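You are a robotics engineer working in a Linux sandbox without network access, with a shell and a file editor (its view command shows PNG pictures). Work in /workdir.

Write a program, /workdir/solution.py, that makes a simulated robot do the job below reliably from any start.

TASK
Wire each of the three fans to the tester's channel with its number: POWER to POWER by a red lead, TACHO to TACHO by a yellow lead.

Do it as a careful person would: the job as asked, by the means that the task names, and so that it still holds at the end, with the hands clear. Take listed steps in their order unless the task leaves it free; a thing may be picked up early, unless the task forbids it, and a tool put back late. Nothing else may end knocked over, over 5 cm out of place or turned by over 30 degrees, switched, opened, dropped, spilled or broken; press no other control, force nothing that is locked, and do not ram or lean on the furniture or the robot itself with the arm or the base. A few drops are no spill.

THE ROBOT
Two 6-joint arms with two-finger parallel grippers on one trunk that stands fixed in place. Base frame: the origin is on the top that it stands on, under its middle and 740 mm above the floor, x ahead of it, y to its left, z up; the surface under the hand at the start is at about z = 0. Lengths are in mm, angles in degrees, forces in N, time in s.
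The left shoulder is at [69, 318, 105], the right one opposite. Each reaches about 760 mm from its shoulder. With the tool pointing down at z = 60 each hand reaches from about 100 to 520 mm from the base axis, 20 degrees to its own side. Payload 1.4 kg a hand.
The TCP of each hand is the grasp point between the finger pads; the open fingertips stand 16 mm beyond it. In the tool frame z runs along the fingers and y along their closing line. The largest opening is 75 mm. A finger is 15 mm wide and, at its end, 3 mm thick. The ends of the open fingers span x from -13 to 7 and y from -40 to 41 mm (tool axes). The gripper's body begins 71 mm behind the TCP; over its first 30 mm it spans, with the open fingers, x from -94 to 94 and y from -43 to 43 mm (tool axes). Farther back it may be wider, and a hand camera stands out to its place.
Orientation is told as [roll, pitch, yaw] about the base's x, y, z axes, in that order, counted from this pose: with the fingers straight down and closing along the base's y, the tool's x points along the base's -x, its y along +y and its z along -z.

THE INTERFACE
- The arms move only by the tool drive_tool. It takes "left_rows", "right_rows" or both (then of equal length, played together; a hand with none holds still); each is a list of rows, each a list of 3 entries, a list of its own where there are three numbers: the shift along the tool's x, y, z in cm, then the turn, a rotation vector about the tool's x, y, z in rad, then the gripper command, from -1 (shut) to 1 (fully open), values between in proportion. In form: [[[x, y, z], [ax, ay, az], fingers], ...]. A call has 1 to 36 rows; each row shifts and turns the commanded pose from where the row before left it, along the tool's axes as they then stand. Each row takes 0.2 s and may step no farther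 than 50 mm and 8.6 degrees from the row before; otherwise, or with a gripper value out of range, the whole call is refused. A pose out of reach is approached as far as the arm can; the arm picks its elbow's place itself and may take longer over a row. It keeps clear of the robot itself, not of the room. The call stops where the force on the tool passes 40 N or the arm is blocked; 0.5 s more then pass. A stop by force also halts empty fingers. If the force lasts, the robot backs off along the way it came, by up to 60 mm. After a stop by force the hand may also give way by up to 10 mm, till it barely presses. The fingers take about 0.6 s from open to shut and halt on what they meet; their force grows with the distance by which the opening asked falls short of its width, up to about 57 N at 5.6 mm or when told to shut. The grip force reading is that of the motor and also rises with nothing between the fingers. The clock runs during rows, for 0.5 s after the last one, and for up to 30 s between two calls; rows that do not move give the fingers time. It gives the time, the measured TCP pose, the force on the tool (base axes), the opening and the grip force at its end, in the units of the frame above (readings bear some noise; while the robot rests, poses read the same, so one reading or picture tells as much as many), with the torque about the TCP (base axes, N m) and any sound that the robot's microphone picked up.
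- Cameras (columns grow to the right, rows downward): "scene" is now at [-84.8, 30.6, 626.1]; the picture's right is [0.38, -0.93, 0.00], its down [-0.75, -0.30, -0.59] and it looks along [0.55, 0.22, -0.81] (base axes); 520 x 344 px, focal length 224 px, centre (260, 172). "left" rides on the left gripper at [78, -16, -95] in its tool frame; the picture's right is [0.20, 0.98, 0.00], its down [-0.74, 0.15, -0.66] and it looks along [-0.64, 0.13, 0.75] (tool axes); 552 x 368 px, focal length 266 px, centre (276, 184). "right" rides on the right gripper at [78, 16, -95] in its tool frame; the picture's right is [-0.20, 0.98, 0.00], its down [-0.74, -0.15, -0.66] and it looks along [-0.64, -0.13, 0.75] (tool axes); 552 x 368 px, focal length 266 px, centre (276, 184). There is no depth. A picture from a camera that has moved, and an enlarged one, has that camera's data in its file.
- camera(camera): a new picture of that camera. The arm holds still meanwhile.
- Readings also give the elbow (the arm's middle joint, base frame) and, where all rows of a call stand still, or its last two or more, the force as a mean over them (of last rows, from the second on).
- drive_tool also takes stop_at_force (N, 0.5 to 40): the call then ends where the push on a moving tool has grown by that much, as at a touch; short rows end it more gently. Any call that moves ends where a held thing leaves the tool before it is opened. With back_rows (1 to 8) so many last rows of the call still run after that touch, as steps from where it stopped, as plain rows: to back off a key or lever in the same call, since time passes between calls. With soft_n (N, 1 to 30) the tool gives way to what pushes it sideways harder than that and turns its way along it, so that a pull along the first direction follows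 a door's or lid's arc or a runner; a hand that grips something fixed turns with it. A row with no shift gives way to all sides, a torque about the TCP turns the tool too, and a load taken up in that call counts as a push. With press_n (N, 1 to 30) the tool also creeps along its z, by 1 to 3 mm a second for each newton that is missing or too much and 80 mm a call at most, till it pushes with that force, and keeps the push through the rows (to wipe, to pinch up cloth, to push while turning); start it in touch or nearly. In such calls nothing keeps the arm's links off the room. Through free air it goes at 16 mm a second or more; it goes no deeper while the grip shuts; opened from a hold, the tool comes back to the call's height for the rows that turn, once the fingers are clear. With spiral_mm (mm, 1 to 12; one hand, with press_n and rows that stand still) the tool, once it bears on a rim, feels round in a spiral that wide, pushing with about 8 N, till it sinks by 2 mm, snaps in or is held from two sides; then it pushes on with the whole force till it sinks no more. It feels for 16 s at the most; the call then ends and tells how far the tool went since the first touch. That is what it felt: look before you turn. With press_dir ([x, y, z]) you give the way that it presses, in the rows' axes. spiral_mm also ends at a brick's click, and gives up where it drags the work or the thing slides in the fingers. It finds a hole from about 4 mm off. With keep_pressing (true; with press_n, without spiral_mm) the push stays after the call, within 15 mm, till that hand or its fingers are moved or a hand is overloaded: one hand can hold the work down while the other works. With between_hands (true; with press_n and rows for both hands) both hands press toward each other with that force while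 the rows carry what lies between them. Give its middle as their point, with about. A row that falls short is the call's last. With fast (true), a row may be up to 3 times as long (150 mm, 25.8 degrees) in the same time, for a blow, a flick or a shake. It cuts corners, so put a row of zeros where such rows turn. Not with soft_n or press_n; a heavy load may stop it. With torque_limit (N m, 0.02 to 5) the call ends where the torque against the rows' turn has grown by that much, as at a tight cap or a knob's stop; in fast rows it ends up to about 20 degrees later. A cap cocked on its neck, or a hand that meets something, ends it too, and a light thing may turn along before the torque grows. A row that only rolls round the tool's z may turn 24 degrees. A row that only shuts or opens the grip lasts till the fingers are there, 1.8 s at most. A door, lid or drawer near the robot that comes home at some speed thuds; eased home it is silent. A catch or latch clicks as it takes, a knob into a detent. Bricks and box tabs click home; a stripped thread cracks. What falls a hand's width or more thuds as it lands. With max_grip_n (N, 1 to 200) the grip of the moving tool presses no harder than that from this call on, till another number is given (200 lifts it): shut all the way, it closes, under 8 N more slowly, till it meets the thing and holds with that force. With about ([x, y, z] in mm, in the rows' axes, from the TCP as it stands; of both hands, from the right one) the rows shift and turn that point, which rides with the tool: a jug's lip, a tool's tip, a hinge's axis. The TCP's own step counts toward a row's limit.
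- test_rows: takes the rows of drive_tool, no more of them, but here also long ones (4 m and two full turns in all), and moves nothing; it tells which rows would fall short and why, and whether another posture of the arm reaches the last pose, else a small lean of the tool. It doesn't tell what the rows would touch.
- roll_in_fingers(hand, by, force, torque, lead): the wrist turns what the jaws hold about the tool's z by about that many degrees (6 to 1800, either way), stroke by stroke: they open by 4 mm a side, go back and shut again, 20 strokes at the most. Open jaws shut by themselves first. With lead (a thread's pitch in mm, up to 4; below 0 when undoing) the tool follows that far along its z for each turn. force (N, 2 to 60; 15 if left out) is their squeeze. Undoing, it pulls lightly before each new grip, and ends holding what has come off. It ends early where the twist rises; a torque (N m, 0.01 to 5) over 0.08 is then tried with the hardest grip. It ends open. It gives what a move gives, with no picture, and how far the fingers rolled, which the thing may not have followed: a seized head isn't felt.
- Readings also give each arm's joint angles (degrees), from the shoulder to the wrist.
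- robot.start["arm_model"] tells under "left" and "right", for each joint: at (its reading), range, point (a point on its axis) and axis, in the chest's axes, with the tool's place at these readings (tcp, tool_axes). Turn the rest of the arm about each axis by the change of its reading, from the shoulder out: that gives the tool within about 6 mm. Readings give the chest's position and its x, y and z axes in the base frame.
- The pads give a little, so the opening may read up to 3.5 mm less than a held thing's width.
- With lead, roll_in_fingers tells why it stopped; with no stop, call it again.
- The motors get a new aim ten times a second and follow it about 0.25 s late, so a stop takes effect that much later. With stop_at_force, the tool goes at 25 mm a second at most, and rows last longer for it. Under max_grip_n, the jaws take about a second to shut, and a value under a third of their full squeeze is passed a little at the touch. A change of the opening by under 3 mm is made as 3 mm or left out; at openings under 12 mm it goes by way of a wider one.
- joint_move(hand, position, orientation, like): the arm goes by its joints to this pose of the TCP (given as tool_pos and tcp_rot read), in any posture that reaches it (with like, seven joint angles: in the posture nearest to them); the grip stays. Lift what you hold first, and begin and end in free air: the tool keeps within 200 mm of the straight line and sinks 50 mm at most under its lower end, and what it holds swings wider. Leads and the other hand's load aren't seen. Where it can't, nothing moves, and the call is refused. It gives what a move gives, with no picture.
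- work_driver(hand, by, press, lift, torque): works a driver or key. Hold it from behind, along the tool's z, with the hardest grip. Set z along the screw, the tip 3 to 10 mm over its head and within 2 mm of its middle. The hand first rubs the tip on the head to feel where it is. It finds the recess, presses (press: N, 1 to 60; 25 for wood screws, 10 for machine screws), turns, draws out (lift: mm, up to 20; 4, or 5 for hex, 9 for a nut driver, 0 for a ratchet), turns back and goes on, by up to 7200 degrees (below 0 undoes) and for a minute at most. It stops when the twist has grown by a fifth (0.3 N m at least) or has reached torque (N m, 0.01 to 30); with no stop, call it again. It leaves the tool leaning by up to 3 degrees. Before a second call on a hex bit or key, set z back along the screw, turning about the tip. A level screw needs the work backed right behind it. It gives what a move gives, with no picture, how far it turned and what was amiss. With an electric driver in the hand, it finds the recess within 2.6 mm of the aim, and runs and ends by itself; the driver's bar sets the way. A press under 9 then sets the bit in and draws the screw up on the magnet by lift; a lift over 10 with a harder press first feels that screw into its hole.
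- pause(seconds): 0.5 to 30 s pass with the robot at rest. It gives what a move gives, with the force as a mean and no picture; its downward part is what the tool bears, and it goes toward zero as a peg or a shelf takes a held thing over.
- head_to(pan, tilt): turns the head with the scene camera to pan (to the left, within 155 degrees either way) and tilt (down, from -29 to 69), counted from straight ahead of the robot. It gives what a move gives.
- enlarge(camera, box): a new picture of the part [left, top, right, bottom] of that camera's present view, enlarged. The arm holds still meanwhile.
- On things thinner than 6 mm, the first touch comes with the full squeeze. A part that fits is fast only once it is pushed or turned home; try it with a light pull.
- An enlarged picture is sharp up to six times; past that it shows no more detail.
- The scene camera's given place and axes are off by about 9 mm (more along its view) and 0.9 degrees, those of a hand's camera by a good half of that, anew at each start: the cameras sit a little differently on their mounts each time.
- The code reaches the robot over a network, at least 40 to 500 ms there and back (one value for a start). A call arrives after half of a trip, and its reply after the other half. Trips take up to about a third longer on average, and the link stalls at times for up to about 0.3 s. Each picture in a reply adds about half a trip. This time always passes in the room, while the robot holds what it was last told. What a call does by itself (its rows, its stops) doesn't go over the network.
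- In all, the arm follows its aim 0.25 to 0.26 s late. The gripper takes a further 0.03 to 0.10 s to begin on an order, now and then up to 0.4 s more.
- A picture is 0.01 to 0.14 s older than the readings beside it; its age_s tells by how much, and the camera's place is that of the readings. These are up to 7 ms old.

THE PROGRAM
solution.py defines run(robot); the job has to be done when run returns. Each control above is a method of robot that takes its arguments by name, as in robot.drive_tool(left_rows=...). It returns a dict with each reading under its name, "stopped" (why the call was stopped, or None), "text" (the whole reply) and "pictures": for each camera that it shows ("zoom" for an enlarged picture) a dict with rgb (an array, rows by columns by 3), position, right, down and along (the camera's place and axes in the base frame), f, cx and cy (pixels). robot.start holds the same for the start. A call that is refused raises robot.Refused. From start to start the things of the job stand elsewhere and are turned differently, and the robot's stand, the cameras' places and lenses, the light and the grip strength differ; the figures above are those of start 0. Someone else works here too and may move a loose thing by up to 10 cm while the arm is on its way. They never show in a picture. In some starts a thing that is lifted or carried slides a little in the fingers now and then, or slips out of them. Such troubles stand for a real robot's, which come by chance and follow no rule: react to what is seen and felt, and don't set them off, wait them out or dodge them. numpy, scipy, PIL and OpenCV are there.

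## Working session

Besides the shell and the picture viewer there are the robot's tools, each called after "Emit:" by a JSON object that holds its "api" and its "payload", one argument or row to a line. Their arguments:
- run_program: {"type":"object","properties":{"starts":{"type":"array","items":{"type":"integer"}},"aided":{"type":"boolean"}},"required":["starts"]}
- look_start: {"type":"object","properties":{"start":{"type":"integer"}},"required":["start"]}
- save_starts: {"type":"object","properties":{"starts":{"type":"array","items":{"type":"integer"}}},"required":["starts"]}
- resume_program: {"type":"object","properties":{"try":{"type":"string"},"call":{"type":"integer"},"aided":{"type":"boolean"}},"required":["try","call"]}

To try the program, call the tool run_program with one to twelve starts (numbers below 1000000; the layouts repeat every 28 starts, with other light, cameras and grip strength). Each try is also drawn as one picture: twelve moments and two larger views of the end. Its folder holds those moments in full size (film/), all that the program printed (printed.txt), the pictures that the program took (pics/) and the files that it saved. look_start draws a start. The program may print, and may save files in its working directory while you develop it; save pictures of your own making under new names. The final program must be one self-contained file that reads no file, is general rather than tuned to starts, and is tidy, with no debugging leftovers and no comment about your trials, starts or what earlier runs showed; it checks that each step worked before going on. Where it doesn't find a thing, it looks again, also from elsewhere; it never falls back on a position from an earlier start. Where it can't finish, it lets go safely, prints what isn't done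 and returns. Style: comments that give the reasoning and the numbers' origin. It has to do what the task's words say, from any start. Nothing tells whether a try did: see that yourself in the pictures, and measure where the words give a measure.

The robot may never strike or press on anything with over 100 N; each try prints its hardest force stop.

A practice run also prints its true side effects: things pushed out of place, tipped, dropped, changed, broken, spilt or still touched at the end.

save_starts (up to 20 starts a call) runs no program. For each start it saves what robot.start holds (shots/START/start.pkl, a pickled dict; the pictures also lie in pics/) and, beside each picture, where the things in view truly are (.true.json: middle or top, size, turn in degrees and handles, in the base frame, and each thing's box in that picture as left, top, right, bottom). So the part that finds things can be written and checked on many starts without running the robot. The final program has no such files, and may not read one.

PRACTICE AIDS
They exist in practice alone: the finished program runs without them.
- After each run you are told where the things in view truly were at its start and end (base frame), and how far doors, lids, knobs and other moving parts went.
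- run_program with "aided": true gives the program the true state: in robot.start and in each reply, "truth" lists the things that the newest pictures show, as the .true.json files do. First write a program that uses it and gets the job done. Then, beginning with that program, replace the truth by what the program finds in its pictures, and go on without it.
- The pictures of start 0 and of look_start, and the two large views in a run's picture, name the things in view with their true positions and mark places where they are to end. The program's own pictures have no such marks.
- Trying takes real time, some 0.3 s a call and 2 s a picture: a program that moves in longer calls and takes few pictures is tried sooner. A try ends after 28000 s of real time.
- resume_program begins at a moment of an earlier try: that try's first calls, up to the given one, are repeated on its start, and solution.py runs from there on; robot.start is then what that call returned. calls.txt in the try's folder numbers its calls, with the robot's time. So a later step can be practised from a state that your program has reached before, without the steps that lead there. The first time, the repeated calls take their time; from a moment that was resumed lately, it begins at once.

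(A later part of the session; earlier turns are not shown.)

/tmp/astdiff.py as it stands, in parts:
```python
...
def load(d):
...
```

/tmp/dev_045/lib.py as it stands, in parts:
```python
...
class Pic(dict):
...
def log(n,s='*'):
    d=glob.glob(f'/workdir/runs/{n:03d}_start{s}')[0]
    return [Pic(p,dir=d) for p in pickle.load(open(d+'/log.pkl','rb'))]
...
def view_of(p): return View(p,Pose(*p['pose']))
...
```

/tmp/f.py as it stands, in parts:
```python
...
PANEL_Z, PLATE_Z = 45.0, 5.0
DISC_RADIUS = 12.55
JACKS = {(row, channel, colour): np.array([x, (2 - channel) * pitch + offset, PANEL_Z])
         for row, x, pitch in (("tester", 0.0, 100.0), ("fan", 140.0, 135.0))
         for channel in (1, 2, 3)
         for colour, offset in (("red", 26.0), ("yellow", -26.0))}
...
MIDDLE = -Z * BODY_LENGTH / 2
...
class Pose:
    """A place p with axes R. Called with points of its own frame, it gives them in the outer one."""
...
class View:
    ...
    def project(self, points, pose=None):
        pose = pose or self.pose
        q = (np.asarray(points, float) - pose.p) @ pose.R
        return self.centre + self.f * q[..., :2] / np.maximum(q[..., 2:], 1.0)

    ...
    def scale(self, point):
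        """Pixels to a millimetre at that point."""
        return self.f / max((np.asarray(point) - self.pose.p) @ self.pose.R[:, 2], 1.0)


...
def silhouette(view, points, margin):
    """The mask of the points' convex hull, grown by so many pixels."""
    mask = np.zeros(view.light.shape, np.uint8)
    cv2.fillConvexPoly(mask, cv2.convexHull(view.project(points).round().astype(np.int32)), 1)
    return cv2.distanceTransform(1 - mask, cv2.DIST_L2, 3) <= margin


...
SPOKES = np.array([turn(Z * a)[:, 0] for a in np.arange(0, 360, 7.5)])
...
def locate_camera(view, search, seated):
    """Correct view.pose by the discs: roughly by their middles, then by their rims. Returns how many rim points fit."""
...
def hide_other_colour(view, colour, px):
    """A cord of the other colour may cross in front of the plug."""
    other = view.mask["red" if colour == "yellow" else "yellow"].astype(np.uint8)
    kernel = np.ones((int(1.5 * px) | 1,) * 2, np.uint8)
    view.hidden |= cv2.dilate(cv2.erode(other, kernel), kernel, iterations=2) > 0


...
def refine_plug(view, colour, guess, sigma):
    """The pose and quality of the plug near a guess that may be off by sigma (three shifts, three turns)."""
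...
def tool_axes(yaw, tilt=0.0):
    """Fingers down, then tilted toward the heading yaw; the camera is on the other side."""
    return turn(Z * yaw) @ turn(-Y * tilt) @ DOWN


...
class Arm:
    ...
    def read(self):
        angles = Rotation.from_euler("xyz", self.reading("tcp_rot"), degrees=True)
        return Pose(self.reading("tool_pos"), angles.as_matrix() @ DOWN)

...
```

```bash
cd /workdir; for f in runs/039_* runs/043_* runs/044_* runs/046_*; do grep -h '^\*' $f/detail.txt | grep -v "stops so far" | grep -E -A2 "\] cord " | grep -v "^--" | cut -c2-150 | sed "s|^|${f#runs/} |" ; done | grep -v EXC | awk '/ cord /{printf "\n"} {printf "%s | ", $0}' | sed 's/[0-9]*_start[0-9]* \[[0-9]*\] draw out to/DO/; s/| [0-9]*_start[0-9]* \[[0-9]*\]/|/g' | grep -v missed | cut -c1-230
```

```text
039_start28 [559] cord [ 219. -324.    2.] yaw -93 tilt/lean [-20.   0.] 3.0 | DO [ -52. -322.    7.] -140 59 | survey 1 [y(-72,-260,8)@-161q99, y(-23,-284,7)@-139q73] | 
039_start29 [526] cord [ 180. -281.    2.] yaw -79 tilt/lean [-20.   0.] 2.9 | DO [ -52. -322.    7.] -140 17 | TROUBLE no clear way for the arm | 
039_start30 [441] cord [ 154. -362.    2.] yaw -78 tilt/lean [-20.   0.] 3.0 | DO [ -37. -286.    7.] -135 5 | survey 1 [r(-12,-257,7)@-131q100, r(-46,-313,7)@-159q100, y(319,-227,8)@109q100, y(274,-243,8)@108q100] | 
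039_start30 [569] cord [ 291. -355.    2.] yaw 120 tilt/lean [-20. -10.] 3.0 | DO [ -52. -322.    7.] -140 26 | survey 1 [y(79,-140,7)@67q100, y(46,-162,7)@37q98] | 
039_start31 [567] cord [329. 304.   2.] yaw -78 tilt/lean [39. 10.] 2.3 | DO [-37. 338.   7.] 135 5 | survey 2 [r(-58,309,8)@105q83, r(-85,363,6)@108q98] | 
039_start34 [224] cord [279. 312.   2.] yaw 54 tilt/lean [ 29. -10.] 2.5 | DO [-37. 338.   7.] 135 5 | survey 1 [r(-8,192,7)@-119q100, r(-14,311,7)@135q100] | 
039_start34 [546] cord [ 284. -339.    2.] yaw -46 tilt/lean [40.  0.] 2.2 | DO [ -37. -338.    7.] -135 5 | survey 1 [y(-76,-212,9)@170q100] | 
039_start38 [493] cord [ 34. 245.   2.] yaw 120 tilt/lean [-20.   0.] 3.4 | DO [-52. 322.   7.] 140 7 | survey 1 [r(50,254,7)@7q100, r(249,251,7)@-98q100, r(296,245,7)@-97q100, y(9,298,7)@-60q73] | 
039_start38 [676] cord [  -3. -232.    2.] yaw -99 tilt/lean [-0.  0.] 2.5 | DO [ -21. -218.    7.] -130 126 | survey 2 [y(275,-252,9)@66q100, y(231,-233,9)@66q100, r(122,-293,6)@82q100, r(74,-285,7)@82q100, y(-10,-266,7)@175q91, 
039_start38 [767] cord [ -14. -212.    2.] yaw -59 tilt/lean [-0.  0.] 1.3 | DO [  34. -253.    7.] -115 166 | survey 2 [y(273,-252,9)@67q100, y(230,-233,9)@66q100, y(56,-261,6)@-26q100, r(121,-293,6)@82q100, r(77,-285,5)@84q97, y
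039_start38 [1059] cord [ 194. -309.    2.] yaw 67 tilt/lean [10.  0.] 3.3 | DO [ -52. -322.    7.] -140 22 | survey 1 [y(12,-237,6)@-163q77] | 
039_start38 [1110] cord [ -26. -369.    2.] yaw 42 tilt/lean [-20.   0.] 2.9 | DO [ -52. -322.    7.] -140 7 | survey 1 [r(-46,-281,6)@179q77, y(-53,-318,9)@-73q76, y(-30,-216,7)@140q86] | 
039_start38 [1216] cord [   7. -258.    2.] yaw -145 tilt/lean [-20.   0.] 5.0 | DO [  -3. -366.    7.] -125 59 | survey 1 [y(-53,-322,9)@172q94, y(39,-273,14)@-68/s22r-0q79] | 
039_start39 [528] cord [ 225. -297.    2.] yaw -90 tilt/lean [-20.   0.] 2.9 | DO [ -52. -322.    7.] -140 63 | survey 1 [y(62,-138,6)@71q100, y(2,-255,7)@-132q100] | 
039_start41 [549] cord [ 198. -323.    2.] yaw 55 tilt/lean [10.  0.] 3.1 | DO [ -52. -322.    7.] -140 17 | survey 1 [y(83,-137,7)@78q93, y(33,-220,8)@-132q100] | 
039_start43 [584] cord [ -54. -270.    2.] yaw 38 tilt/lean [-20.   0.] 2.9 | DO [ -52. -322.    7.] -140 90 | survey 1 [y(-15,-272,10)@-96q99] | 
039_start47 [521] cord [ 160. -348.    2.] yaw -110 tilt/lean [37. 20.] 1.6 | DO [ -52. -322.    7.] -140 17 | survey 1 [y(-72,-165,9)@153q99] | 
039_start74 [547] cord [ 238. -310.    2.] yaw -84 tilt/lean [-20.   0.] 3.0 | DO [ -52. -322.    7.] -140 35 | survey 1 [y(-2,-249,9)@-135q100, y(97,-220,8)@5q98] | 
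043_start29 [553] cord [ 229. -284.    2.] yaw -79 tilt/lean [-20.   0.] 3.1 | DO [ -52. -322.    7.] -140 7 | survey 1 [y(1,-256,9)@-132q100, y(-7,-191,8)@126q100] | 
043_start38 [557] cord [ 196. -310.    2.] yaw 66 tilt/lean [10.  0.] 3.0 | DO [ -52. -322.    7.] -140 7 | survey 1 [y(97,-243,7)@-34q100, y(27,-276,8)@-132q100] | 
043_start50 [541] cord [ 240. -293.    2.] yaw -87 tilt/lean [-20.   0.] 2.9 | DO [ -52. -322.    7.] -140 11 | survey 1 [y(78,-166,7)@-56q90, y(3,-187,16)@-136/s32r29q92] | 
043_start51 [544] cord [ 215. -350.    2.] yaw -66 tilt/lean [30.  0.] 1.8 | DO [ -37. -338.    7.] -135 5 | survey 1 [y(-41,-189,8)@157q100] | 
043_start52 [543] cord [ 273. -289.    2.] yaw -80 tilt/lean [-20.  10.] 3.0 | DO [ -52. -322.    7.] -140 8 | survey 1 [y(13,-256,8)@-150q97, y(24,-228,7)@91q98] | 
043_start55 [546] cord [ 268. -304.    2.] yaw -80 tilt/lean [-20.  10.] 2.8 | DO [ -52. -322.    7.] -140 7 | survey 1 [y(-19,-212,7)@-36q100, y(79,-154,6)@-61q88] | 
043_start57 [1007] cord [ 181. -281.    2.] yaw -79 tilt/lean [-20.   0.] 3.1 | DO [ -52. -322.    7.] -140 7 | survey 1 [y(-5,-196,8)@-132q92, y(80,-166,7)@-65q88] | 
043_start60 [534] cord [ 237. -299.    2.] yaw -142 tilt/lean [-20.  10.] 2.9 | DO [ -52. -322.    7.] -140 26 | survey 1 [y(-13,-204,9)@99q100] | 
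043_start64 [523] cord [ 146. -373.    2.] yaw -112 tilt/lean [37. 20.] 2.3 | DO [ -52. -322.    7.] -140 7 | survey 1 [y(-10,-189,8)@95q97] | 
044_start56 [568] cord [ 219. -324.    2.] yaw -93 tilt/lean [-20.   0.] 2.6 | DO [ -52. -322.    7.] -140 8 | survey 1 [y(-66,-220,9)@166q100, y(-14,-291,9)@-121q100] | 
044_start58 [452] cord [ 154. -362.    2.] yaw -79 tilt/lean [-20.   0.] 2.9 | DO [ -37. -286.    7.] -135 6 | survey 1 [r(-40,-282,7)@-149q100, r(-16,-244,7)@-104q99, y(320,-228,8)@110q100, y(275,-244,9)@108q100] | 
044_start58 [599] cord [ 289. -339.    2.] yaw 120 tilt/lean [-20. -10.] 2.6 | DO [ -52. -322.    7.] -140 7 | survey 1 [y(82,-160,8)@78q98, y(62,-172,7)@106q96] | 
044_start58 [652] cord [ -58. -289.    2.] yaw 30 tilt/lean [-20.   0.] 2.6 | DO [  -3. -366.    7.] -125 55 | survey 1 [y(52,-267,15)@-8/s-16r-42q82] | 
044_start59 [82] cord [ 14. 247.   2.] yaw 152 tilt/lean [-20.   0.] 2.9 | DO [-52. 187.   7.] 140 78 | survey 2 [r(-103,187,11)@163/s-14r35q92, r(58,252,14)@60/s18r-27q92, r(342,201,7)@108q79, y(25,217,8)@-122q100, y(65,192,7)@-1
044_start61 [580] cord [ 260. -280.    2.] yaw -20 tilt/lean [20.  0.] 2.5 | DO [ -52. -322.    7.] -140 7 | survey 1 [y(-27,-199,8)@99q100] | 
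044_start62 [218] cord [278. 312.   2.] yaw 55 tilt/lean [ 29. -10.] 2.2 | DO [-37. 338.   7.] 135 5 | survey 1 [r(-11,192,7)@-126q100, r(-9,310,7)@133q100] | 
044_start62 [532] cord [ 264. -292.    2.] yaw -30 tilt/lean [30.  0.] 2.2 | DO [ -37. -338.    7.] -135 5 | survey 1 [y(-27,-308,8)@-138q100] | 
044_start66 [557] cord [ 196. -310.    2.] yaw 66 tilt/lean [10.  0.] 3.1 | DO [ -52. -322.    7.] -140 7 | survey 1 [y(101,-235,7)@-21q100, y(23,-278,8)@-131q100] | 
044_start67 [525] cord [ 225. -299.    2.] yaw -91 tilt/lean [-20.   0.] 3.0 | DO [ -52. -322.    7.] -140 7 | survey 1 [y(33,-169,8)@95q95, y(10,-275,10)@-143q100] | 
044_start67 [893] cord [  39. -303.    2.] yaw -164 tilt/lean [-20.   0.] 2.6 | DO [  -3. -366.    7.] -125 117 | survey 1 [y(77,-276,9)@-30q100] | 
044_start68 [556] cord [ 245. -326.    2.] yaw -89 tilt/lean [-20.   0.] 3.1 | DO [ -52. -322.    7.] -140 8 | survey 1 [y(67,-186,7)@25q100, y(-18,-246,9)@-88q100] | 
044_start69 [535] cord [ 271. -314.    2.] yaw 54 tilt/lean [20.  0.] 2.8 | DO [ -52. -322.    7.] -140 7 | survey 1 [y(44,-166,8)@104q90, y(-17,-261,8)@-146q100] | 
044_start70 [35] cord [269. 281.   2.] yaw -63 tilt/lean [30.  0.] 2.6 | DO [ -3. 231.   7.] 125 36 | survey 2 [r(-43,337,6)@148q100, r(-69,228,6)@-80q100, r(43,187,7)@-85q100, r(-117,220,6)@-80q100, y(93,276,7)@-65q100, y(49,257,
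044_start85 [530] cord [ 182. -281.    2.] yaw -79 tilt/lean [-20.   0.] 2.8 | DO [ -52. -322.    7.] -140 7 | survey 1 [y(-17,-255,10)@-99q100, y(76,-183,8)@24q100] | 
044_start85 [905] cord [  -3. -224.    2.] yaw -44 tilt/lean [-0.  0.] 2.4 | DO [  -3. -366.    7.] -125 116 | survey 1 [y(65,-241,15)@-29/s-13r21q92] | 
046_start113 [537] cord [ 182. -281.    2.] yaw -80 tilt/lean [-20.   0.] 3.1 | DO [ -52. -322.    7.] -140 7 | survey 1 [y(11,-202,9)@-69q92, y(81,-220,9)@-90q85] | 
046_start75 [561] cord [ 181. -352.    2.] yaw -100 tilt/lean [37. 20.] 2.6 | DO [ -52. -322.    7.] -140 22 | survey 1 [y(-61,-152,7)@134q100] | 
046_start75 [600] cord [ -23. -197.    2.] yaw -48 tilt/lean [-0.  0.] 2.2 | DO [ -52. -322.    7.] -140 20 | survey 1 [y(-22,-194,8)@111q100] | 
046_start76 [462] cord [ -29. -256.    2.] yaw 26 tilt/lean [-20.   0.] 2.9 | DO [  -3. -314.    7.] -125 2 | survey 1 [r(79,-260,6)@-16q100, r(-31,-331,8)@-104q92, y(215,-312,8)@112q100, y(171,-330,7)@112q100] | 
046_start77 [279] cord [109. 251.   2.] yaw -2 tilt/lean [-0.  0.] 2.7 | DO [ 15. 378.   7.] 120 0 | survey 1 [r(74,259,8)@40q100] | 
046_start77 [815] cord [ 141. -401.    2.] yaw -91 tilt/lean [-20.   0.] 3.1 | DO [ -52. -322.    7.] -140 26 | survey 1 [y(-1,-248,10)@178q100, y(36,-271,11)@-100q100] | 
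046_start78 [579] cord [ 241. -293.    2.] yaw -68 tilt/lean [-20.  10.] 3.1 | DO [ -52. -322.    7.] -140 13 | survey 1 [y(109,-245,8)@-11q100, y(5,-255,10)@-142q100] | 
046_start86 [443] cord [ 157. -361.    2.] yaw 102 tilt/lean [-20.   0.] 2.9 | DO [ -37. -286.    7.] -135 6 | survey 1 [r(71,-197,8)@22q96, y(277,-244,8)@109q100, y(322,-228,8)@109q100] | 
046_start86 [563] cord [ 294. -352.    2.] yaw 121 tilt/lean [-20. -10.] 2.7 | DO [ -52. -322.    7.] -140 7 | survey 1 [y(50,-161,8)@76q88, y(81,-139,7)@69q88] | 
046_start87 [253] cord [282. 271.   2.] yaw -79 tilt/lean [39. 10.] 2.3 | DO [-37. 338.   7.] 135 5 | survey 1 [r(29,220,13)@-115/s-15r22q92] | 
046_start89 [533] cord [ 276. -330.    2.] yaw -44 tilt/lean [30.  0.] 2.1 | DO [ -52. -322.    7.] -140 7 | survey 1 [y(-69,-184,8)@160q100] | 
046_start95 [536] cord [ 229. -299.    2.] yaw -91 tilt/lean [-20.   0.] 3.0 | DO [ -52. -322.    7.] -140 9 | survey 1 [y(-21,-188,9)@129q100, y(3,-262,9)@-130q100] | 
046_start98 [71] cord [-34. 245.   2.] yaw 146 tilt/lean [-20.   0.] 3.0 | DO [-52. 187.   7.] 140 78 | survey 2 [r(-98,204,9)@-152q99, r(328,234,7)@-79q88, r(281,224,7)@-80q86, y(47,257,7)@-67q73, r(64,262,6)@50q85, y(91,278,9)@-
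046_start98 [398] cord [253. 354.   2.] yaw 86 tilt/lean [-20.   0.] 2.7 | DO [-21. 353.   7.] 130 3 | survey 2 [r(-35,330,7)@116q96, r(-13,316,8)@109q77] | 
```

```bash
cd /workdir; cat > /tmp/mkproud.py <<'EOF'
exec(open('/workdir/dev/lib.py').read())
import ast
S=[]
for f in sorted(glob.glob('/workdir/runs/0[34]*_start*/detail.txt')):
    run=int(f.split('/')[3][:3]); s=int(f.split('start')[1].split('/')[0])
    if run<36: continue
    rows=[re.match(r'\[(\d+)\] proud (\(.*\)) (\S+) (\S+)',l) for l in open(f)]
    rows=[r for r in rows if r]
    if not rows: continue
    L={p['n']:p for p in log(run,s)}
    for r in rows:
        p=L[int(r[1])]
        S.append(dict(run=run,start=s,n=int(r[1]),jack=ast.literal_eval(r[2]),h=float(r[3]),q=float(r[4]),p=dict(p)))
pickle.dump(S,open('/tmp/proud.pkl','wb')); print(len(S), collections.Counter(x['run'] for x in S), S[-1]['p']['seated'])
EOF
python3 /tmp/mkproud.py
cat > /tmp/bp.py <<'EOF'
exec(open('/workdir/dev/lib.py').read())
import multiprocessing as mp
detail=lambda *a:None
cv2.setNumThreads(1)
S=pickle.load(open('/tmp/proud.pkl','rb'))
S=[x for x in S if isinstance(x['p']['seated'],dict)]
def meas(view,jack,yaw,sig):
    place, colour, px = JACKS[jack], jack[2], view.scale(JACKS[jack])
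    view.hidden |= silhouette(view, place + SPOKES * DISC_RADIUS, px)
    hide_other_colour(view, colour, px)
    fits = [refine_plug(view, colour, Pose(place + z * Z, tool_axes(yaw)), sig) for z in (0, 6)]
    plug, quality = max(fits, key=lambda fit: fit[1])
    return plug(MIDDLE)[2]-PANEL_Z-14, quality, np.linalg.norm(plug(MIDDLE)[:2]-place[:2])
def one(x):
    p=Pic(x['p']); v=view_of(p); jack=x['jack']; yaw=p['seated'][jack]
    out=[meas(v,jack,yaw,[.5,.5,5,1,1,10])]
    v=view_of(p); before=v.pose; n=locate_camera(v,4,p['seated'])
    sh=np.linalg.norm(v.project(JACKS[jack])-v.project(JACKS[jack],before))/v.scale(JACKS[jack])
    for sig in ([.5,.5,5,1,1,10],[.2,.2,5,3,3,10]):
        out.append(meas(v,jack,yaw,sig))
    return out,n,sh
if __name__=='__main__':
    with mp.Pool(2) as P: R=P.map(one,S)
    pickle.dump(R,open('/tmp/bp.pkl','wb'))
    A=np.array([r[0] for r in R])
    for k in range(A.shape[1]):
        h=A[A[:,k,1]>.7,k,0]; print(k,len(h),np.median(h).round(2),(1.48*np.median(abs(h-np.median(h)))).round(2),np.histogram(h,np.arange(-2,6.1,.5))[0])
    for x,r in zip(S,R):
        if max(o[0] for o in r[0] if o[1]>.7 or o is r[0][0])>1.8: print(x['run'],x['start'],x['n'],x['jack'],np.round(r[0],2).tolist(),r[1],round(r[2],2))
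EOF
time python3 /tmp/bp.py
```

```text
865 Counter({46: 206, 44: 169, 43: 167, 38: 155, 39: 148, 36: 14, 37: 6}) {('fan', 2, 'red'): -30, ('tester', 2, 'red'): -20, ('fan', 1, 'yellow'): -30, ('tester', 1, 'yellow'): 0, ('fan', 1, 'red'): -30, ('tester', 1, 'red'): 0, ('fan', 2, 'yellow'): 30, ('tester', 2, 'yellow'): -10, ('fan', 3, 'red'): 30, ('tester', 3, 'red'): 10, ('fan', 3, 'yellow'): 30, ('tester', 3, 'yellow'): 0}
0 809 0.26 0.69 [  3  31  72 171 236 155  88  26  15   5   3   0   0   2   0   1]
1 802 0.19 0.65 [  4  25  95 173 238 159  66  14  11   9   2   0   0   1   0   1]
2 801 0.06 0.66 [ 12  35 111 197 235 119  52  14   2   8   1   3   1   0   0   2]
36 9 273 ('tester', 2, 'red') [[5.06, 0.5, 0.4], [5.29, 0.52, 0.46], [5.74, 0.5, 0.52]] 58 0.13
36 9 276 ('tester', 2, 'red') [[7.17, 0.46, 0.25], [6.87, 0.46, 0.27], [7.42, 0.31, 2.46]] 88 0.09
36 9 279 ('tester', 2, 'red') [[6.93, 0.57, 0.93], [6.92, 0.57, 0.84], [4.73, 0.57, 1.18]] 74 0.15
36 9 283 ('tester', 2, 'red') [[4.9, 0.38, 0.26], [4.27, 0.52, 0.57], [6.5, 0.51, 1.41]] 101 0.12
36 9 290 ('tester', 2, 'red') [[1.9, 0.6, 0.75], [7.1, 0.46, 1.04], [6.43, 0.43, 0.92]] 70 0.03
36 9 293 ('tester', 2, 'red') [[5.52, 0.29, 1.0], [5.79, 0.28, 1.08], [0.35, 0.62, 0.69]] 127 0.1
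36 9 296 ('tester', 2, 'red') [[5.75, 0.35, 0.74], [5.63, 0.34, 0.73], [-2.76, 0.32, 2.6]] 86 0.06
36 9 300 ('tester', 2, 'red') [[5.92, 0.39, 0.29], [5.84, 0.4, 0.23], [7.9, 0.36, 0.82]] 88 0.07
38 32 296 ('fan', 1, 'red') [[2.53, 0.98, 1.14], [2.59, 0.98, 0.95], [1.13, 0.98, 1.13]] 55 0.13
38 33 670 ('fan', 3, 'red') [[1.82, 0.98, 0.29], [1.44, 0.98, 0.23], [0.78, 1.0, 0.56]] 34 0.2
38 36 764 ('fan', 1, 'yellow') [[4.24, 0.28, 0.51], [4.44, 0.28, 0.37], [8.32, 0.16, 5.33]] 44 0.29
38 37 280 ('fan', 1, 'red') [[1.97, 0.94, 0.83], [2.06, 0.94, 0.8], [1.13, 0.94, 0.91]] 51 0.13
38 40 688 ('fan', 1, 'red') [[3.8, 0.21, 1.79], [2.76, 0.26, 1.45], [5.77, 0.29, 1.62]] 26 0.24
38 42 183 ('fan', 2, 'red') [[1.99, 0.96, 0.52], [2.52, 0.97, 0.27], [1.35, 0.97, 0.81]] 52 0.06
38 44 658 ('fan', 3, 'red') [[1.79, 0.99, 0.47], [2.08, 0.99, 0.54], [0.93, 0.99, 0.73]] 68 0.22
38 45 676 ('fan', 3, 'yellow') [[1.86, 1.0, 0.23], [1.78, 1.0, 0.33], [1.6, 1.0, 0.34]] 51 0.09
39 30 697 ('fan', 1, 'red') [[1.87, 0.42, 0.65], [1.42, 0.38, 0.74], [4.54, 0.48, 1.69]] 37 0.18
39 30 700 ('fan', 1, 'red') [[2.2, 0.58, 0.05], [1.94, 0.27, 2.16], [4.8, 0.24, 1.92]] 21 1.05
39 35 665 ('fan', 3, 'red') [[2.3, 0.73, 0.21], [1.94, 0.73, 0.19], [1.6, 0.73, 0.24]] 45 0.16
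39 39 645 ('tester', 3, 'red') [[2.51, 0.98, 0.46], [2.44, 0.99, 0.44], [1.37, 1.0, 0.77]] 35 0.25
39 43 710 ('fan', 3, 'yellow') [[3.41, 0.52, 0.23], [3.62, 0.51, 0.22], [3.09, 0.5, 0.45]] 45 0.2
39 74 669 ('fan', 1, 'yellow') [[6.2, 0.33, 0.8], [6.06, 0.31, 0.58], [22.27, 0.2, 7.0]] 41 0.16
43 29 657 ('tester', 2, 'red') [[2.48, 0.91, 0.19], [2.52, 0.92, 0.2], [1.6, 0.93, 0.5]] 53 0.11
43 50 669 ('fan', 3, 'red') [[6.18, 0.13, 0.95], [6.32, 0.18, 0.99], [6.82, 0.23, 1.25]] 39 0.23
43 50 670 ('tester', 3, 'red') [[2.61, 0.94, 0.7], [2.89, 0.98, 0.45], [1.7, 0.99, 0.81]] 29 0.36
43 50 675 ('fan', 1, 'yellow') [[6.1, 0.29, 0.09], [6.08, 0.27, 0.13], [9.81, 0.29, 2.11]] 25 0.09
43 50 683 ('fan', 3, 'red') [[10.69, 0.68, 1.03], [10.72, 0.69, 0.85], [1.47, 0.91, 0.5]] 56 0.35
43 51 665 ('fan', 3, 'red') [[0.9, 0.96, 1.27], [1.89, 0.95, 1.12], [-1.02, 0.97, 1.26]] 50 0.19
43 52 673 ('tester', 3, 'red') [[2.84, 0.97, 0.46], [2.62, 0.98, 0.46], [1.32, 1.0, 0.88]] 34 0.24
43 55 693 ('tester', 3, 'red') [[2.48, 0.95, 0.53], [2.85, 0.97, 0.31], [1.33, 1.0, 0.85]] 31 0.22
43 55 699 ('fan', 1, 'red') [[3.29, 0.55, 0.23], [3.06, 0.54, 0.32], [4.42, 0.47, 0.48]] 34 0.08
43 57 229 ('tester', 2, 'red') [[5.8, 1.0, 0.12], [5.84, 1.0, 0.13], [5.81, 1.0, 0.17]] 77 0.1
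43 57 235 ('tester', 2, 'red') [[4.95, 1.0, 1.8], [4.96, 1.0, 1.92], [3.4, 0.99, 1.85]] 67 0.17
43 72 456 ('tester', 2, 'yellow') [[1.37, 1.0, 0.25], [1.37, 1.0, 0.24], [1.9, 0.99, 0.34]] 82 0.04
43 72 777 ('fan', 2, 'red') [[5.65, 0.35, 0.86], [5.84, 0.37, 0.86], [9.62, 0.27, 4.0]] 68 0.4
43 72 792 ('fan', 1, 'red') [[0.77, 0.78, 0.22], [1.23, 0.8, 0.35], [1.91, 0.81, 0.65]] 35 0.34
44 61 735 ('fan', 1, 'red') [[3.02, 0.84, 0.67], [2.63, 0.82, 0.64], [2.79, 0.83, 0.61]] 46 0.16
44 61 736 ('fan', 2, 'yellow') [[1.0, 0.78, 0.4], [0.76, 0.79, 0.24], [4.35, 0.79, 1.53]] 34 0.13
44 63 663 ('fan', 1, 'yellow') [[2.55, 0.56, 0.48], [1.94, 0.59, 0.5], [2.57, 0.61, 0.79]] 34 0.3
44 66 690 ('fan', 1, 'red') [[1.84, 0.69, 0.15], [1.96, 0.69, 0.09], [5.72, 0.62, 1.9]] 44 0.07
44 68 704 ('fan', 1, 'yellow') [[1.88, 0.91, 0.3], [1.35, 0.9, 0.17], [1.49, 0.91, 0.2]] 35 0.36
44 68 705 ('fan', 1, 'red') [[1.82, 0.87, 0.62], [1.29, 0.87, 0.64], [0.92, 0.87, 0.79]] 53 0.49
44 69 683 ('fan', 2, 'yellow') [[0.26, 0.77, 0.27], [0.52, 0.78, 0.13], [2.98, 0.8, 1.59]] 68 0.32
44 69 692 ('fan', 1, 'red') [[2.99, 0.68, 0.28], [3.15, 0.68, 0.46], [7.23, 0.75, 1.47]] 46 0.19
46 71 732 ('fan', 2, 'yellow') [[0.76, 0.74, 0.11], [0.64, 0.74, 0.07], [3.85, 0.73, 1.86]] 57 0.11
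46 73 730 ('fan', 3, 'red') [[0.84, 0.93, 0.8], [0.44, 0.78, 0.58], [3.0, 0.75, 1.68]] 47 0.3
46 75 711 ('fan', 1, 'red') [[2.24, 0.84, 0.26], [1.75, 0.85, 0.4], [1.15, 0.86, 0.63]] 43 0.38
46 76 667 ('fan', 3, 'red') [[2.28, 0.93, 0.27], [1.59, 0.94, 0.23], [1.31, 0.94, 0.27]] 18 0.48
46 78 705 ('fan', 3, 'yellow') [[1.96, 0.95, 0.41], [0.39, 1.0, 0.26], [0.44, 1.0, 0.26]] 37 1.34
46 86 656 ('fan', 3, 'yellow') [[4.91, 0.98, 0.37], [3.35, 0.98, 0.38], [3.54, 0.99, 0.41]] 51 1.26
46 86 659 ('fan', 3, 'yellow') [[2.36, 0.97, 0.77], [2.86, 0.97, 0.18], [2.77, 0.96, 0.17]] 41 0.66
46 86 721 ('tester', 3, 'red') [[2.3, 0.93, 0.8], [2.24, 0.92, 0.76], [1.73, 0.98, 0.86]] 83 0.11
46 86 792 ('tester', 3, 'red') [[2.27, 0.99, 0.8], [2.05, 0.96, 0.81], [1.64, 1.0, 0.89]] 80 0.09
46 86 900 ('tester', 3, 'red') [[2.34, 0.97, 0.75], [2.08, 0.96, 0.79], [1.56, 1.0, 0.93]] 81 0.08
46 86 1007 ('tester', 3, 'red') [[2.31, 0.99, 0.78], [2.09, 0.95, 0.77], [1.57, 1.0, 0.92]] 80 0.13
46 86 1111 ('tester', 3, 'red') [[2.39, 0.93, 0.75], [2.14, 0.93, 0.75], [1.4, 1.0, 1.0]] 80 0.08
46 86 1115 ('tester', 3, 'red') [[2.47, 1.0, 0.61], [2.28, 1.0, 0.64], [2.33, 1.0, 0.59]] 69 0.04
46 87 320 ('fan', 1, 'red') [[3.14, 0.72, 0.67], [3.01, 0.72, 0.67], [2.94, 0.72, 0.65]] 63 0.08
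46 87 323 ('fan', 1, 'red') [[2.73, 0.97, 0.75], [2.66, 0.96, 0.87], [2.99, 0.96, 0.89]] 53 0.14
46 87 360 ('fan', 1, 'red') [[2.48, 0.85, 1.32], [2.36, 0.85, 1.36], [2.64, 0.85, 1.35]] 42 0.15
46 87 363 ('fan', 1, 'red') [[1.91, 0.91, 0.81], [1.5, 0.91, 0.98], [1.89, 0.91, 1.02]] 36 0.31
46 87 740 ('fan', 1, 'yellow') [[0.95, 0.69, 0.17], [0.55, 0.7, 0.25], [2.51, 0.71, 1.26]] 45 0.22
46 87 741 ('fan', 1, 'red') [[3.34, 0.95, 1.39], [1.98, 0.98, 1.62], [2.02, 0.98, 1.58]] 36 0.74
46 87 745 ('fan', 1, 'red') [[2.32, 0.93, 0.97], [0.58, 1.0, 0.66], [0.49, 1.0, 0.62]] 19 0.99
46 89 649 ('fan', 1, 'red') [[2.31, 0.76, 0.39], [2.24, 0.76, 0.5], [6.48, 0.72, 1.62]] 48 0.15
46 89 650 ('fan', 2, 'yellow') [[0.73, 0.8, 0.27], [0.39, 0.8, 0.16], [5.83, 0.74, 2.19]] 34 0.11
46 89 652 ('fan', 3, 'yellow') [[1.05, 0.82, 0.32], [0.82, 0.83, 0.24], [3.61, 0.79, 1.62]] 22 0.08
46 98 843 ('fan', 3, 'red') [[1.92, 0.98, 0.51], [1.96, 0.98, 0.57], [1.39, 0.98, 0.64]] 28 0.05
real	1m34.603s
user	3m5.725s
sys	0m0.253s
```

```bash
cd /workdir; for f in runs/03[5-9]_* runs/04[0346]_*; do grep -h '^\*' $f/detail.txt 2>/dev/null | grep -E "\] (insert|rocking|inspect|unplugged)" | grep -B1 -A1 rocking | grep -v "^--" | cut -c2-110 | tr '\n' ' ' | sed "s|\[[0-9]*\] insert|\n${f#runs/} &|g"; done; echo; cat runs/039*/detail.txt runs/04[346]*/detail.txt | grep -E "^\*.*\] insert" | awk '{print $NF}' | sort | uniq -c
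```

```text
039_start28 [167] insert ('fan', 1, 'yellow') yaw 10 tip [ 0.6 -0.8  0.1] 0.3 0 -> [  1.1   0.4 -10.9] False [167] rocking [176] inspect 1 f1y[0.9] 
039_start28 [390] insert ('fan', 2, 'yellow') yaw 0 tip [ 1.   0.3 -0.3] 0.3 0 -> [  1.    0.2 -10.3] False [390] rocking [399] inspect 1 f2y[0.4] 
039_start28 [615] insert ('fan', 3, 'yellow') yaw 20 tip [-0.3  0.2 -1.5] 0.5 0 -> [ 0.3 -0.3 -9.9] False [615] rocking [627] inspect 2 f3y[0.2] 
039_start30 [628] insert ('fan', 3, 'yellow') yaw 0 tip [-0.1 -0.3 -1.8] 0.2 0 -> [  0.6   0.  -11.1] False [628] rocking [637] inspect 1 f3y[1.] 
039_start31 [263] insert ('fan', 3, 'yellow') yaw 0 tip [ 0.8 -0.3 -3.2] 0.9 0 -> [  1.3  -0.1 -11.4] False [263] rocking [272] inspect 1 f3y[-0.5] 
039_start35 [590] insert ('fan', 3, 'yellow') yaw 0 tip [ 0.2 -0.1 -0.5] 0.2 0 -> [  1.7  -0.5 -10.7] False [590] rocking [599] inspect 1 f3y[1.1] 
039_start41 [677] insert ('fan', 3, 'yellow') yaw -50 tip [-0.4 -0.8 -1.3] 0.4 0 -> [  1.   -1.  -10.5] False [677] rocking 
039_start41 [702] insert ('fan', 3, 'yellow') yaw 0 tip [ 0.1  0.2 -2.7] 0.2 0 -> [  0.4  -0.  -10. ] False [702] rocking [711] inspect 1 f3y[0.5] 
039_start47 [350] insert ('fan', 2, 'yellow') yaw 0 tip [ 0.   0.3 -2.1] 0.3 0 -> [  0.7  -0.1 -10.4] False [350] rocking [359] inspect 1 f2y[0.8] 
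039_start47 [572] insert ('fan', 3, 'yellow') yaw -30 tip [ 0.8 -0.6 -0.4] 0.4 0 -> [  1.3  -0.6 -11. ] False [572] rocking [581] inspect 1 f3y[0.8] 
043_start38 [619] insert ('fan', 3, 'yellow') yaw 20 tip [ 0.7  0.5 -3.1] 0.5 0 -> [  1.    0.5 -11. ] False [619] rocking [628] inspect 1 f3y[1.3] 
043_start48 [543] insert ('fan', 3, 'red') yaw 60 tip [ 0.1  0.2 -1.8] 0.3 0 -> [ 0.4  0.2 -7.2] False [543] rocking 
043_start48 [566] insert ('fan', 3, 'red') yaw 60 tip [-0.   0.2 -1.2] 0.4 0 -> [ 0.3  0.5 -9.8] True 
043_start51 [159] insert ('fan', 1, 'yellow') yaw 20 tip [ 0.8  0.2 -2.4] 0.5 0 -> [  1.8   0.6 -11.6] False [159] rocking [168] inspect 1 f1y[1.] 
043_start51 [367] insert ('fan', 2, 'yellow') yaw 0 tip [ 1.   0.1 -3.5] 0.1 0 -> [  2.3  -0.1 -10.3] False [367] rocking [375] inspect 1 f2y[0.1] 
043_start52 [162] insert ('fan', 1, 'yellow') yaw 0 tip [-0.2 -0.7 -0.9] 0.1 0 -> [  2.2   0.1 -10.5] False [162] rocking [171] inspect 1 f1y[1.2] 
043_start52 [368] insert ('fan', 2, 'yellow') yaw 0 tip [ 0.4  0.  -2.8] 0.2 0 -> [  0.5   0.  -10.2] False [368] rocking [377] inspect 1 f2y[1.] 
043_start55 [359] insert ('fan', 2, 'yellow') yaw 0 tip [ 0.5  0.2 -2.6] 0.2 0 -> [  1.6  -0.3 -10.1] False [359] rocking [368] inspect 1 f2y[1.2] 
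043_start55 [630] insert ('fan', 3, 'yellow') yaw 20 tip [-0.1 -0.5 -0.1] 0.4 0 -> [ 0.9 -0.3 -9.7] False [630] rocking [639] inspect 1 f3y[1.] 
043_start57 [433] insert ('tester', 2, 'red') yaw 0 tip [ 0.7 -0.  -1. ] 0.1 0 -> [ 0.8  0.  -4.7] False [433] rocking 
043_start57 [473] insert ('tester', 2, 'red') yaw 0 tip [ 0.7 -0.1 -1. ] 0.2 0 -> [ 0.8 -0.1 -4.6] False [473] rocking 
043_start57 [524] insert ('tester', 2, 'red') yaw 0 tip [ 0.6 -0.2 -0.7] 0.3 0 -> [ 0.7 -0.2 -4.3] False [524] rocking 
043_start57 [572] insert ('tester', 2, 'red') yaw 0 tip [-0.1 -0.1 -1.7] 0.2 0 -> [ 0.2 -0.2 -4.9] False [572] rocking [602] inspect 3 f1y[0.2] t1y[1.7] f1r[0.6] t1r[inf inf] f2r[1.6] 
043_start57 [769] insert ('fan', 2, 'yellow') yaw 0 tip [ 0.6 -0.7 -0.5] 0.2 0 -> [  1.4  -0.  -11.1] False [769] rocking [778] inspect 1 f2y[0.7] 
043_start57 [827] insert ('tester', 2, 'yellow') yaw 0 tip [ 0.7  0.2 -2.7] 0.3 0 -> [  0.8   0.2 -11.1] False [827] rocking 
043_start57 [848] insert ('tester', 2, 'yellow') yaw 0 tip [ 0.7  0.2 -2. ] 0.3 0 -> [  0.6   0.1 -11.2] False [848] rocking 
043_start57 [879] insert ('tester', 2, 'yellow') yaw 0 tip [ 0.6 -0.  -0.2] 0.4 0 -> [  0.3   0.  -11.4] False [879] rocking [888] inspect 1 t2y[0.8] 
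043_start57 [1072] insert ('fan', 3, 'yellow') yaw 20 tip [ 0.3 -2.2 -0.8] 0.3 0 -> [-1.7 -0.5 -0.6] False [1072] rocking [1081] inspect 1 f3y[0.9] 
043_start64 [660] insert ('fan', 3, 'yellow') yaw 10 tip [ 0.1  0.2 -1.4] 0.3 0 -> [ -0.1  -0.  -10. ] False [660] rocking [669] inspect 1 f3y[0.1] 
043_start72 [166] insert ('fan', 1, 'yellow') yaw 20 tip [-0.5  0.6 -1.2] 0.3 0 -> [  1.2   0.3 -10.8] False [166] rocking [175] inspect 1 f1y[1.] 
043_start72 [380] insert ('fan', 2, 'yellow') yaw 0 tip [-0.3  0.5  0.3] 0.2 0 -> [  2.4  -0.3 -11.3] False [380] rocking [389] inspect 1 f2y[0.9] 
043_start72 [447] insert ('tester', 2, 'yellow') yaw 0 tip [ 0.4 -0.  -3. ] 0.1 0 -> [  2.6  -0.2 -12.1] False [447] rocking [456] inspect 1 t2y[1.4] 
043_start72 [634] insert ('fan', 3, 'yellow') yaw 0 tip [ 1.4 -1.6  0.9] 0.2 0 -> [-0.3 -0.4  2.3] False [634] rocking 
043_start72 [678] insert ('fan', 3, 'yellow') yaw 0 tip [ 1.6 -1.  -0. ] 0.2 0 -> [-1.9  1.6  1.4] False 
043_start72 [709] insert ('fan', 3, 'yellow') yaw 20 tip [ 0.2 -0.5 -2. ] 0.3 0 -> [  0.8   0.1 -10.1] False [709] rocking [718] inspect 1 f3y[0.8] 
044_start56 [389] insert ('fan', 2, 'yellow') yaw 30 tip [-0.5 -0.5 -1.4] 0.2 0 -> [  1.7   0.7 -11.2] False [389] rocking [398] inspect 1 f2y[0.2] 
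044_start56 [619] insert ('fan', 3, 'yellow') yaw 20 tip [ 1.   0.3 -1.6] 0.5 0 -> [  0.4   0.1 -10.2] False [619] rocking [628] inspect 1 f3y[0.9] 
044_start61 [381] insert ('fan', 2, 'yellow') yaw 30 tip [ 1.1 -0.1  0.3] 0.3 0 -> [  1.    0.5 -11.1] False [381] rocking [390] inspect 1 f2y[0.2] 
044_start62 [584] insert ('fan', 3, 'yellow') yaw 30 tip [ 0.1  0.3 -1.3] 0.5 0 -> [  0.5   0.2 -10.5] False [584] rocking [593] inspect 1 f3y[1.1] 
044_start63 [195] insert ('fan', 1, 'yellow') yaw -30 tip [ 1.4  1.6 -0.6] 0.3 0 -> [  0.6  -0.2 -12.3] False [195] rocking [204] inspect 1 f1y[0.8] 
044_start63 [594] insert ('fan', 3, 'yellow') yaw 30 tip [-0.7 -0.4 -1.2] 0.3 0 -> [  0.7   0.3 -10.6] False [594] rocking [603] inspect 1 f3y[0.6] 
044_start66 [383] insert ('fan', 2, 'yellow') yaw 30 tip [ 0.4 -0.1 -2.1] 0.4 0 -> [  0.8   0.6 -10.7] False [383] rocking [392] inspect 1 f2y[0.8] 
044_start68 [174] insert ('fan', 1, 'yellow') yaw -30 tip [ 0.6 -0.4 -0.5] 0.0 0 -> [  0.8  -0.4 -10.7] False [174] rocking [183] inspect 1 f1y[0.6] 
044_start68 [385] insert ('fan', 2, 'yellow') yaw 30 tip [ 0.2 -0.3 -1.7] 0.2 0 -> [  0.8   0.4 -10.9] False [385] rocking [394] inspect 1 f2y[0.3] 
044_start68 [617] insert ('fan', 3, 'yellow') yaw 30 tip [-0.2 -0.3 -2.1] 0.1 0 -> [ 0.7  0.3 -8.9] False [617] rocking [626] inspect 1 f3y[0.5] 
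044_start69 [620] insert ('fan', 3, 'yellow') yaw 20 tip [ 0.5  0.4 -2.5] 0.1 0 -> [  1.2   0.6 -10.5] False [620] rocking [629] inspect 1 f3y[0.5] 
044_start85 [775] insert ('fan', 3, 'yellow') yaw 30 tip [-0.6 -1.2  4.3] 0.1 0 -> [-1.1 -0.7  5.7] False [775] rocking 
044_start85 [801] insert ('fan', 3, 'yellow') yaw 30 tip [ 0.5 -0.6  4.2] 0.5 0 -> [4.  0.4 5. ] False 
046_start71 [165] insert ('fan', 1, 'yellow') yaw -30 tip [ 0.5  0.1 -1.7] 0.2 0 -> [  0.3  -0.2 -10.1] False [165] rocking [174] inspect 1 f1y[1.2] 
046_start71 [645] insert ('fan', 3, 'yellow') yaw 10 tip [-0.3  0.  -1.8] 0.3 0 -> [  0.2   0.1 -10. ] False [645] rocking [654] inspect 1 f3y[0.4] 
046_start73 [168] insert ('fan', 1, 'yellow') yaw -30 tip [ 0.3 -0.3 -3.1] 0.3 0 -> [  0.4  -0.3 -10.2] False [168] rocking [177] inspect 1 f1y[-0.3] 
046_start73 [376] insert ('fan', 2, 'yellow') yaw 30 tip [ 0.6  0.3 -2.9] 0.1 0 -> [  0.8   0.2 -10.1] False [376] rocking [385] inspect 1 f2y[0.8] 
046_start73 [660] insert ('fan', 3, 'yellow') yaw 0 tip [ 0.2 -0.2 -1.8] 0.2 0 -> [  1.6  -0.1 -13.2] False [660] rocking [669] inspect 1 f3y[0.5] 
046_start75 [366] insert ('fan', 2, 'yellow') yaw 30 tip [ 0.4  0.  -1.3] 0.1 0 -> [  0.9   0.4 -10.5] False [366] rocking [374] inspect 1 f2y[-0.] 
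046_start77 [365] insert ('fan', 1, 'red') yaw -30 tip [ 0.7  0.2 -0.4] 0.3 0 -> [-1.9  0.8 -4. ] False [365] rocking 
046_start77 [390] insert ('fan', 1, 'red') yaw -10 tip [ 0.1  1.1 -0.3] 0.3 0 -> [ 0.2 -1.4 -4.8] False [390] rocking 
046_start77 [428] insert ('fan', 1, 'red') yaw -30 tip [ 0.3 -0.3  0.5] 0.2 0 -> [-1.6  0.5 -5.5] False [428] rocking 
046_start77 [460] insert ('fan', 1, 'red') yaw -30 tip [-0.  -0.2 -0.7] 0.2 0 -> [-1.2  0.6 -4.2] False [460] rocking 
046_start77 [524] insert ('fan', 1, 'red') yaw -30 tip [ 0.3  0.  -1.2] 0.1 0 -> [  0.4   0.1 -10.2] True 
046_start86 [647] insert ('fan', 3, 'yellow') yaw 30 tip [-0.3 -0.3 -0.1] 0.4 0 -> [ -0.6  -0.4 -10.7] False [647] rocking [659] inspect 2 f3y[4.9 2.4] 
046_start87 [311] insert ('fan', 1, 'red') yaw -30 tip [-0.5  0.2 -0.7] 0.4 0 -> [-0.9  0.4 -7.1] False [311] rocking [323] inspect 2 f1r[3.2 2.7] 
046_start87 [352] insert ('fan', 1, 'red') yaw -30 tip [-0.6  0.8 -0.8] 0.4 0 -> [-0.8  0.8 -5.7] False [352] rocking [363] inspect 2 f1r[2.5 1.9] 
     81 False
    522 True
```

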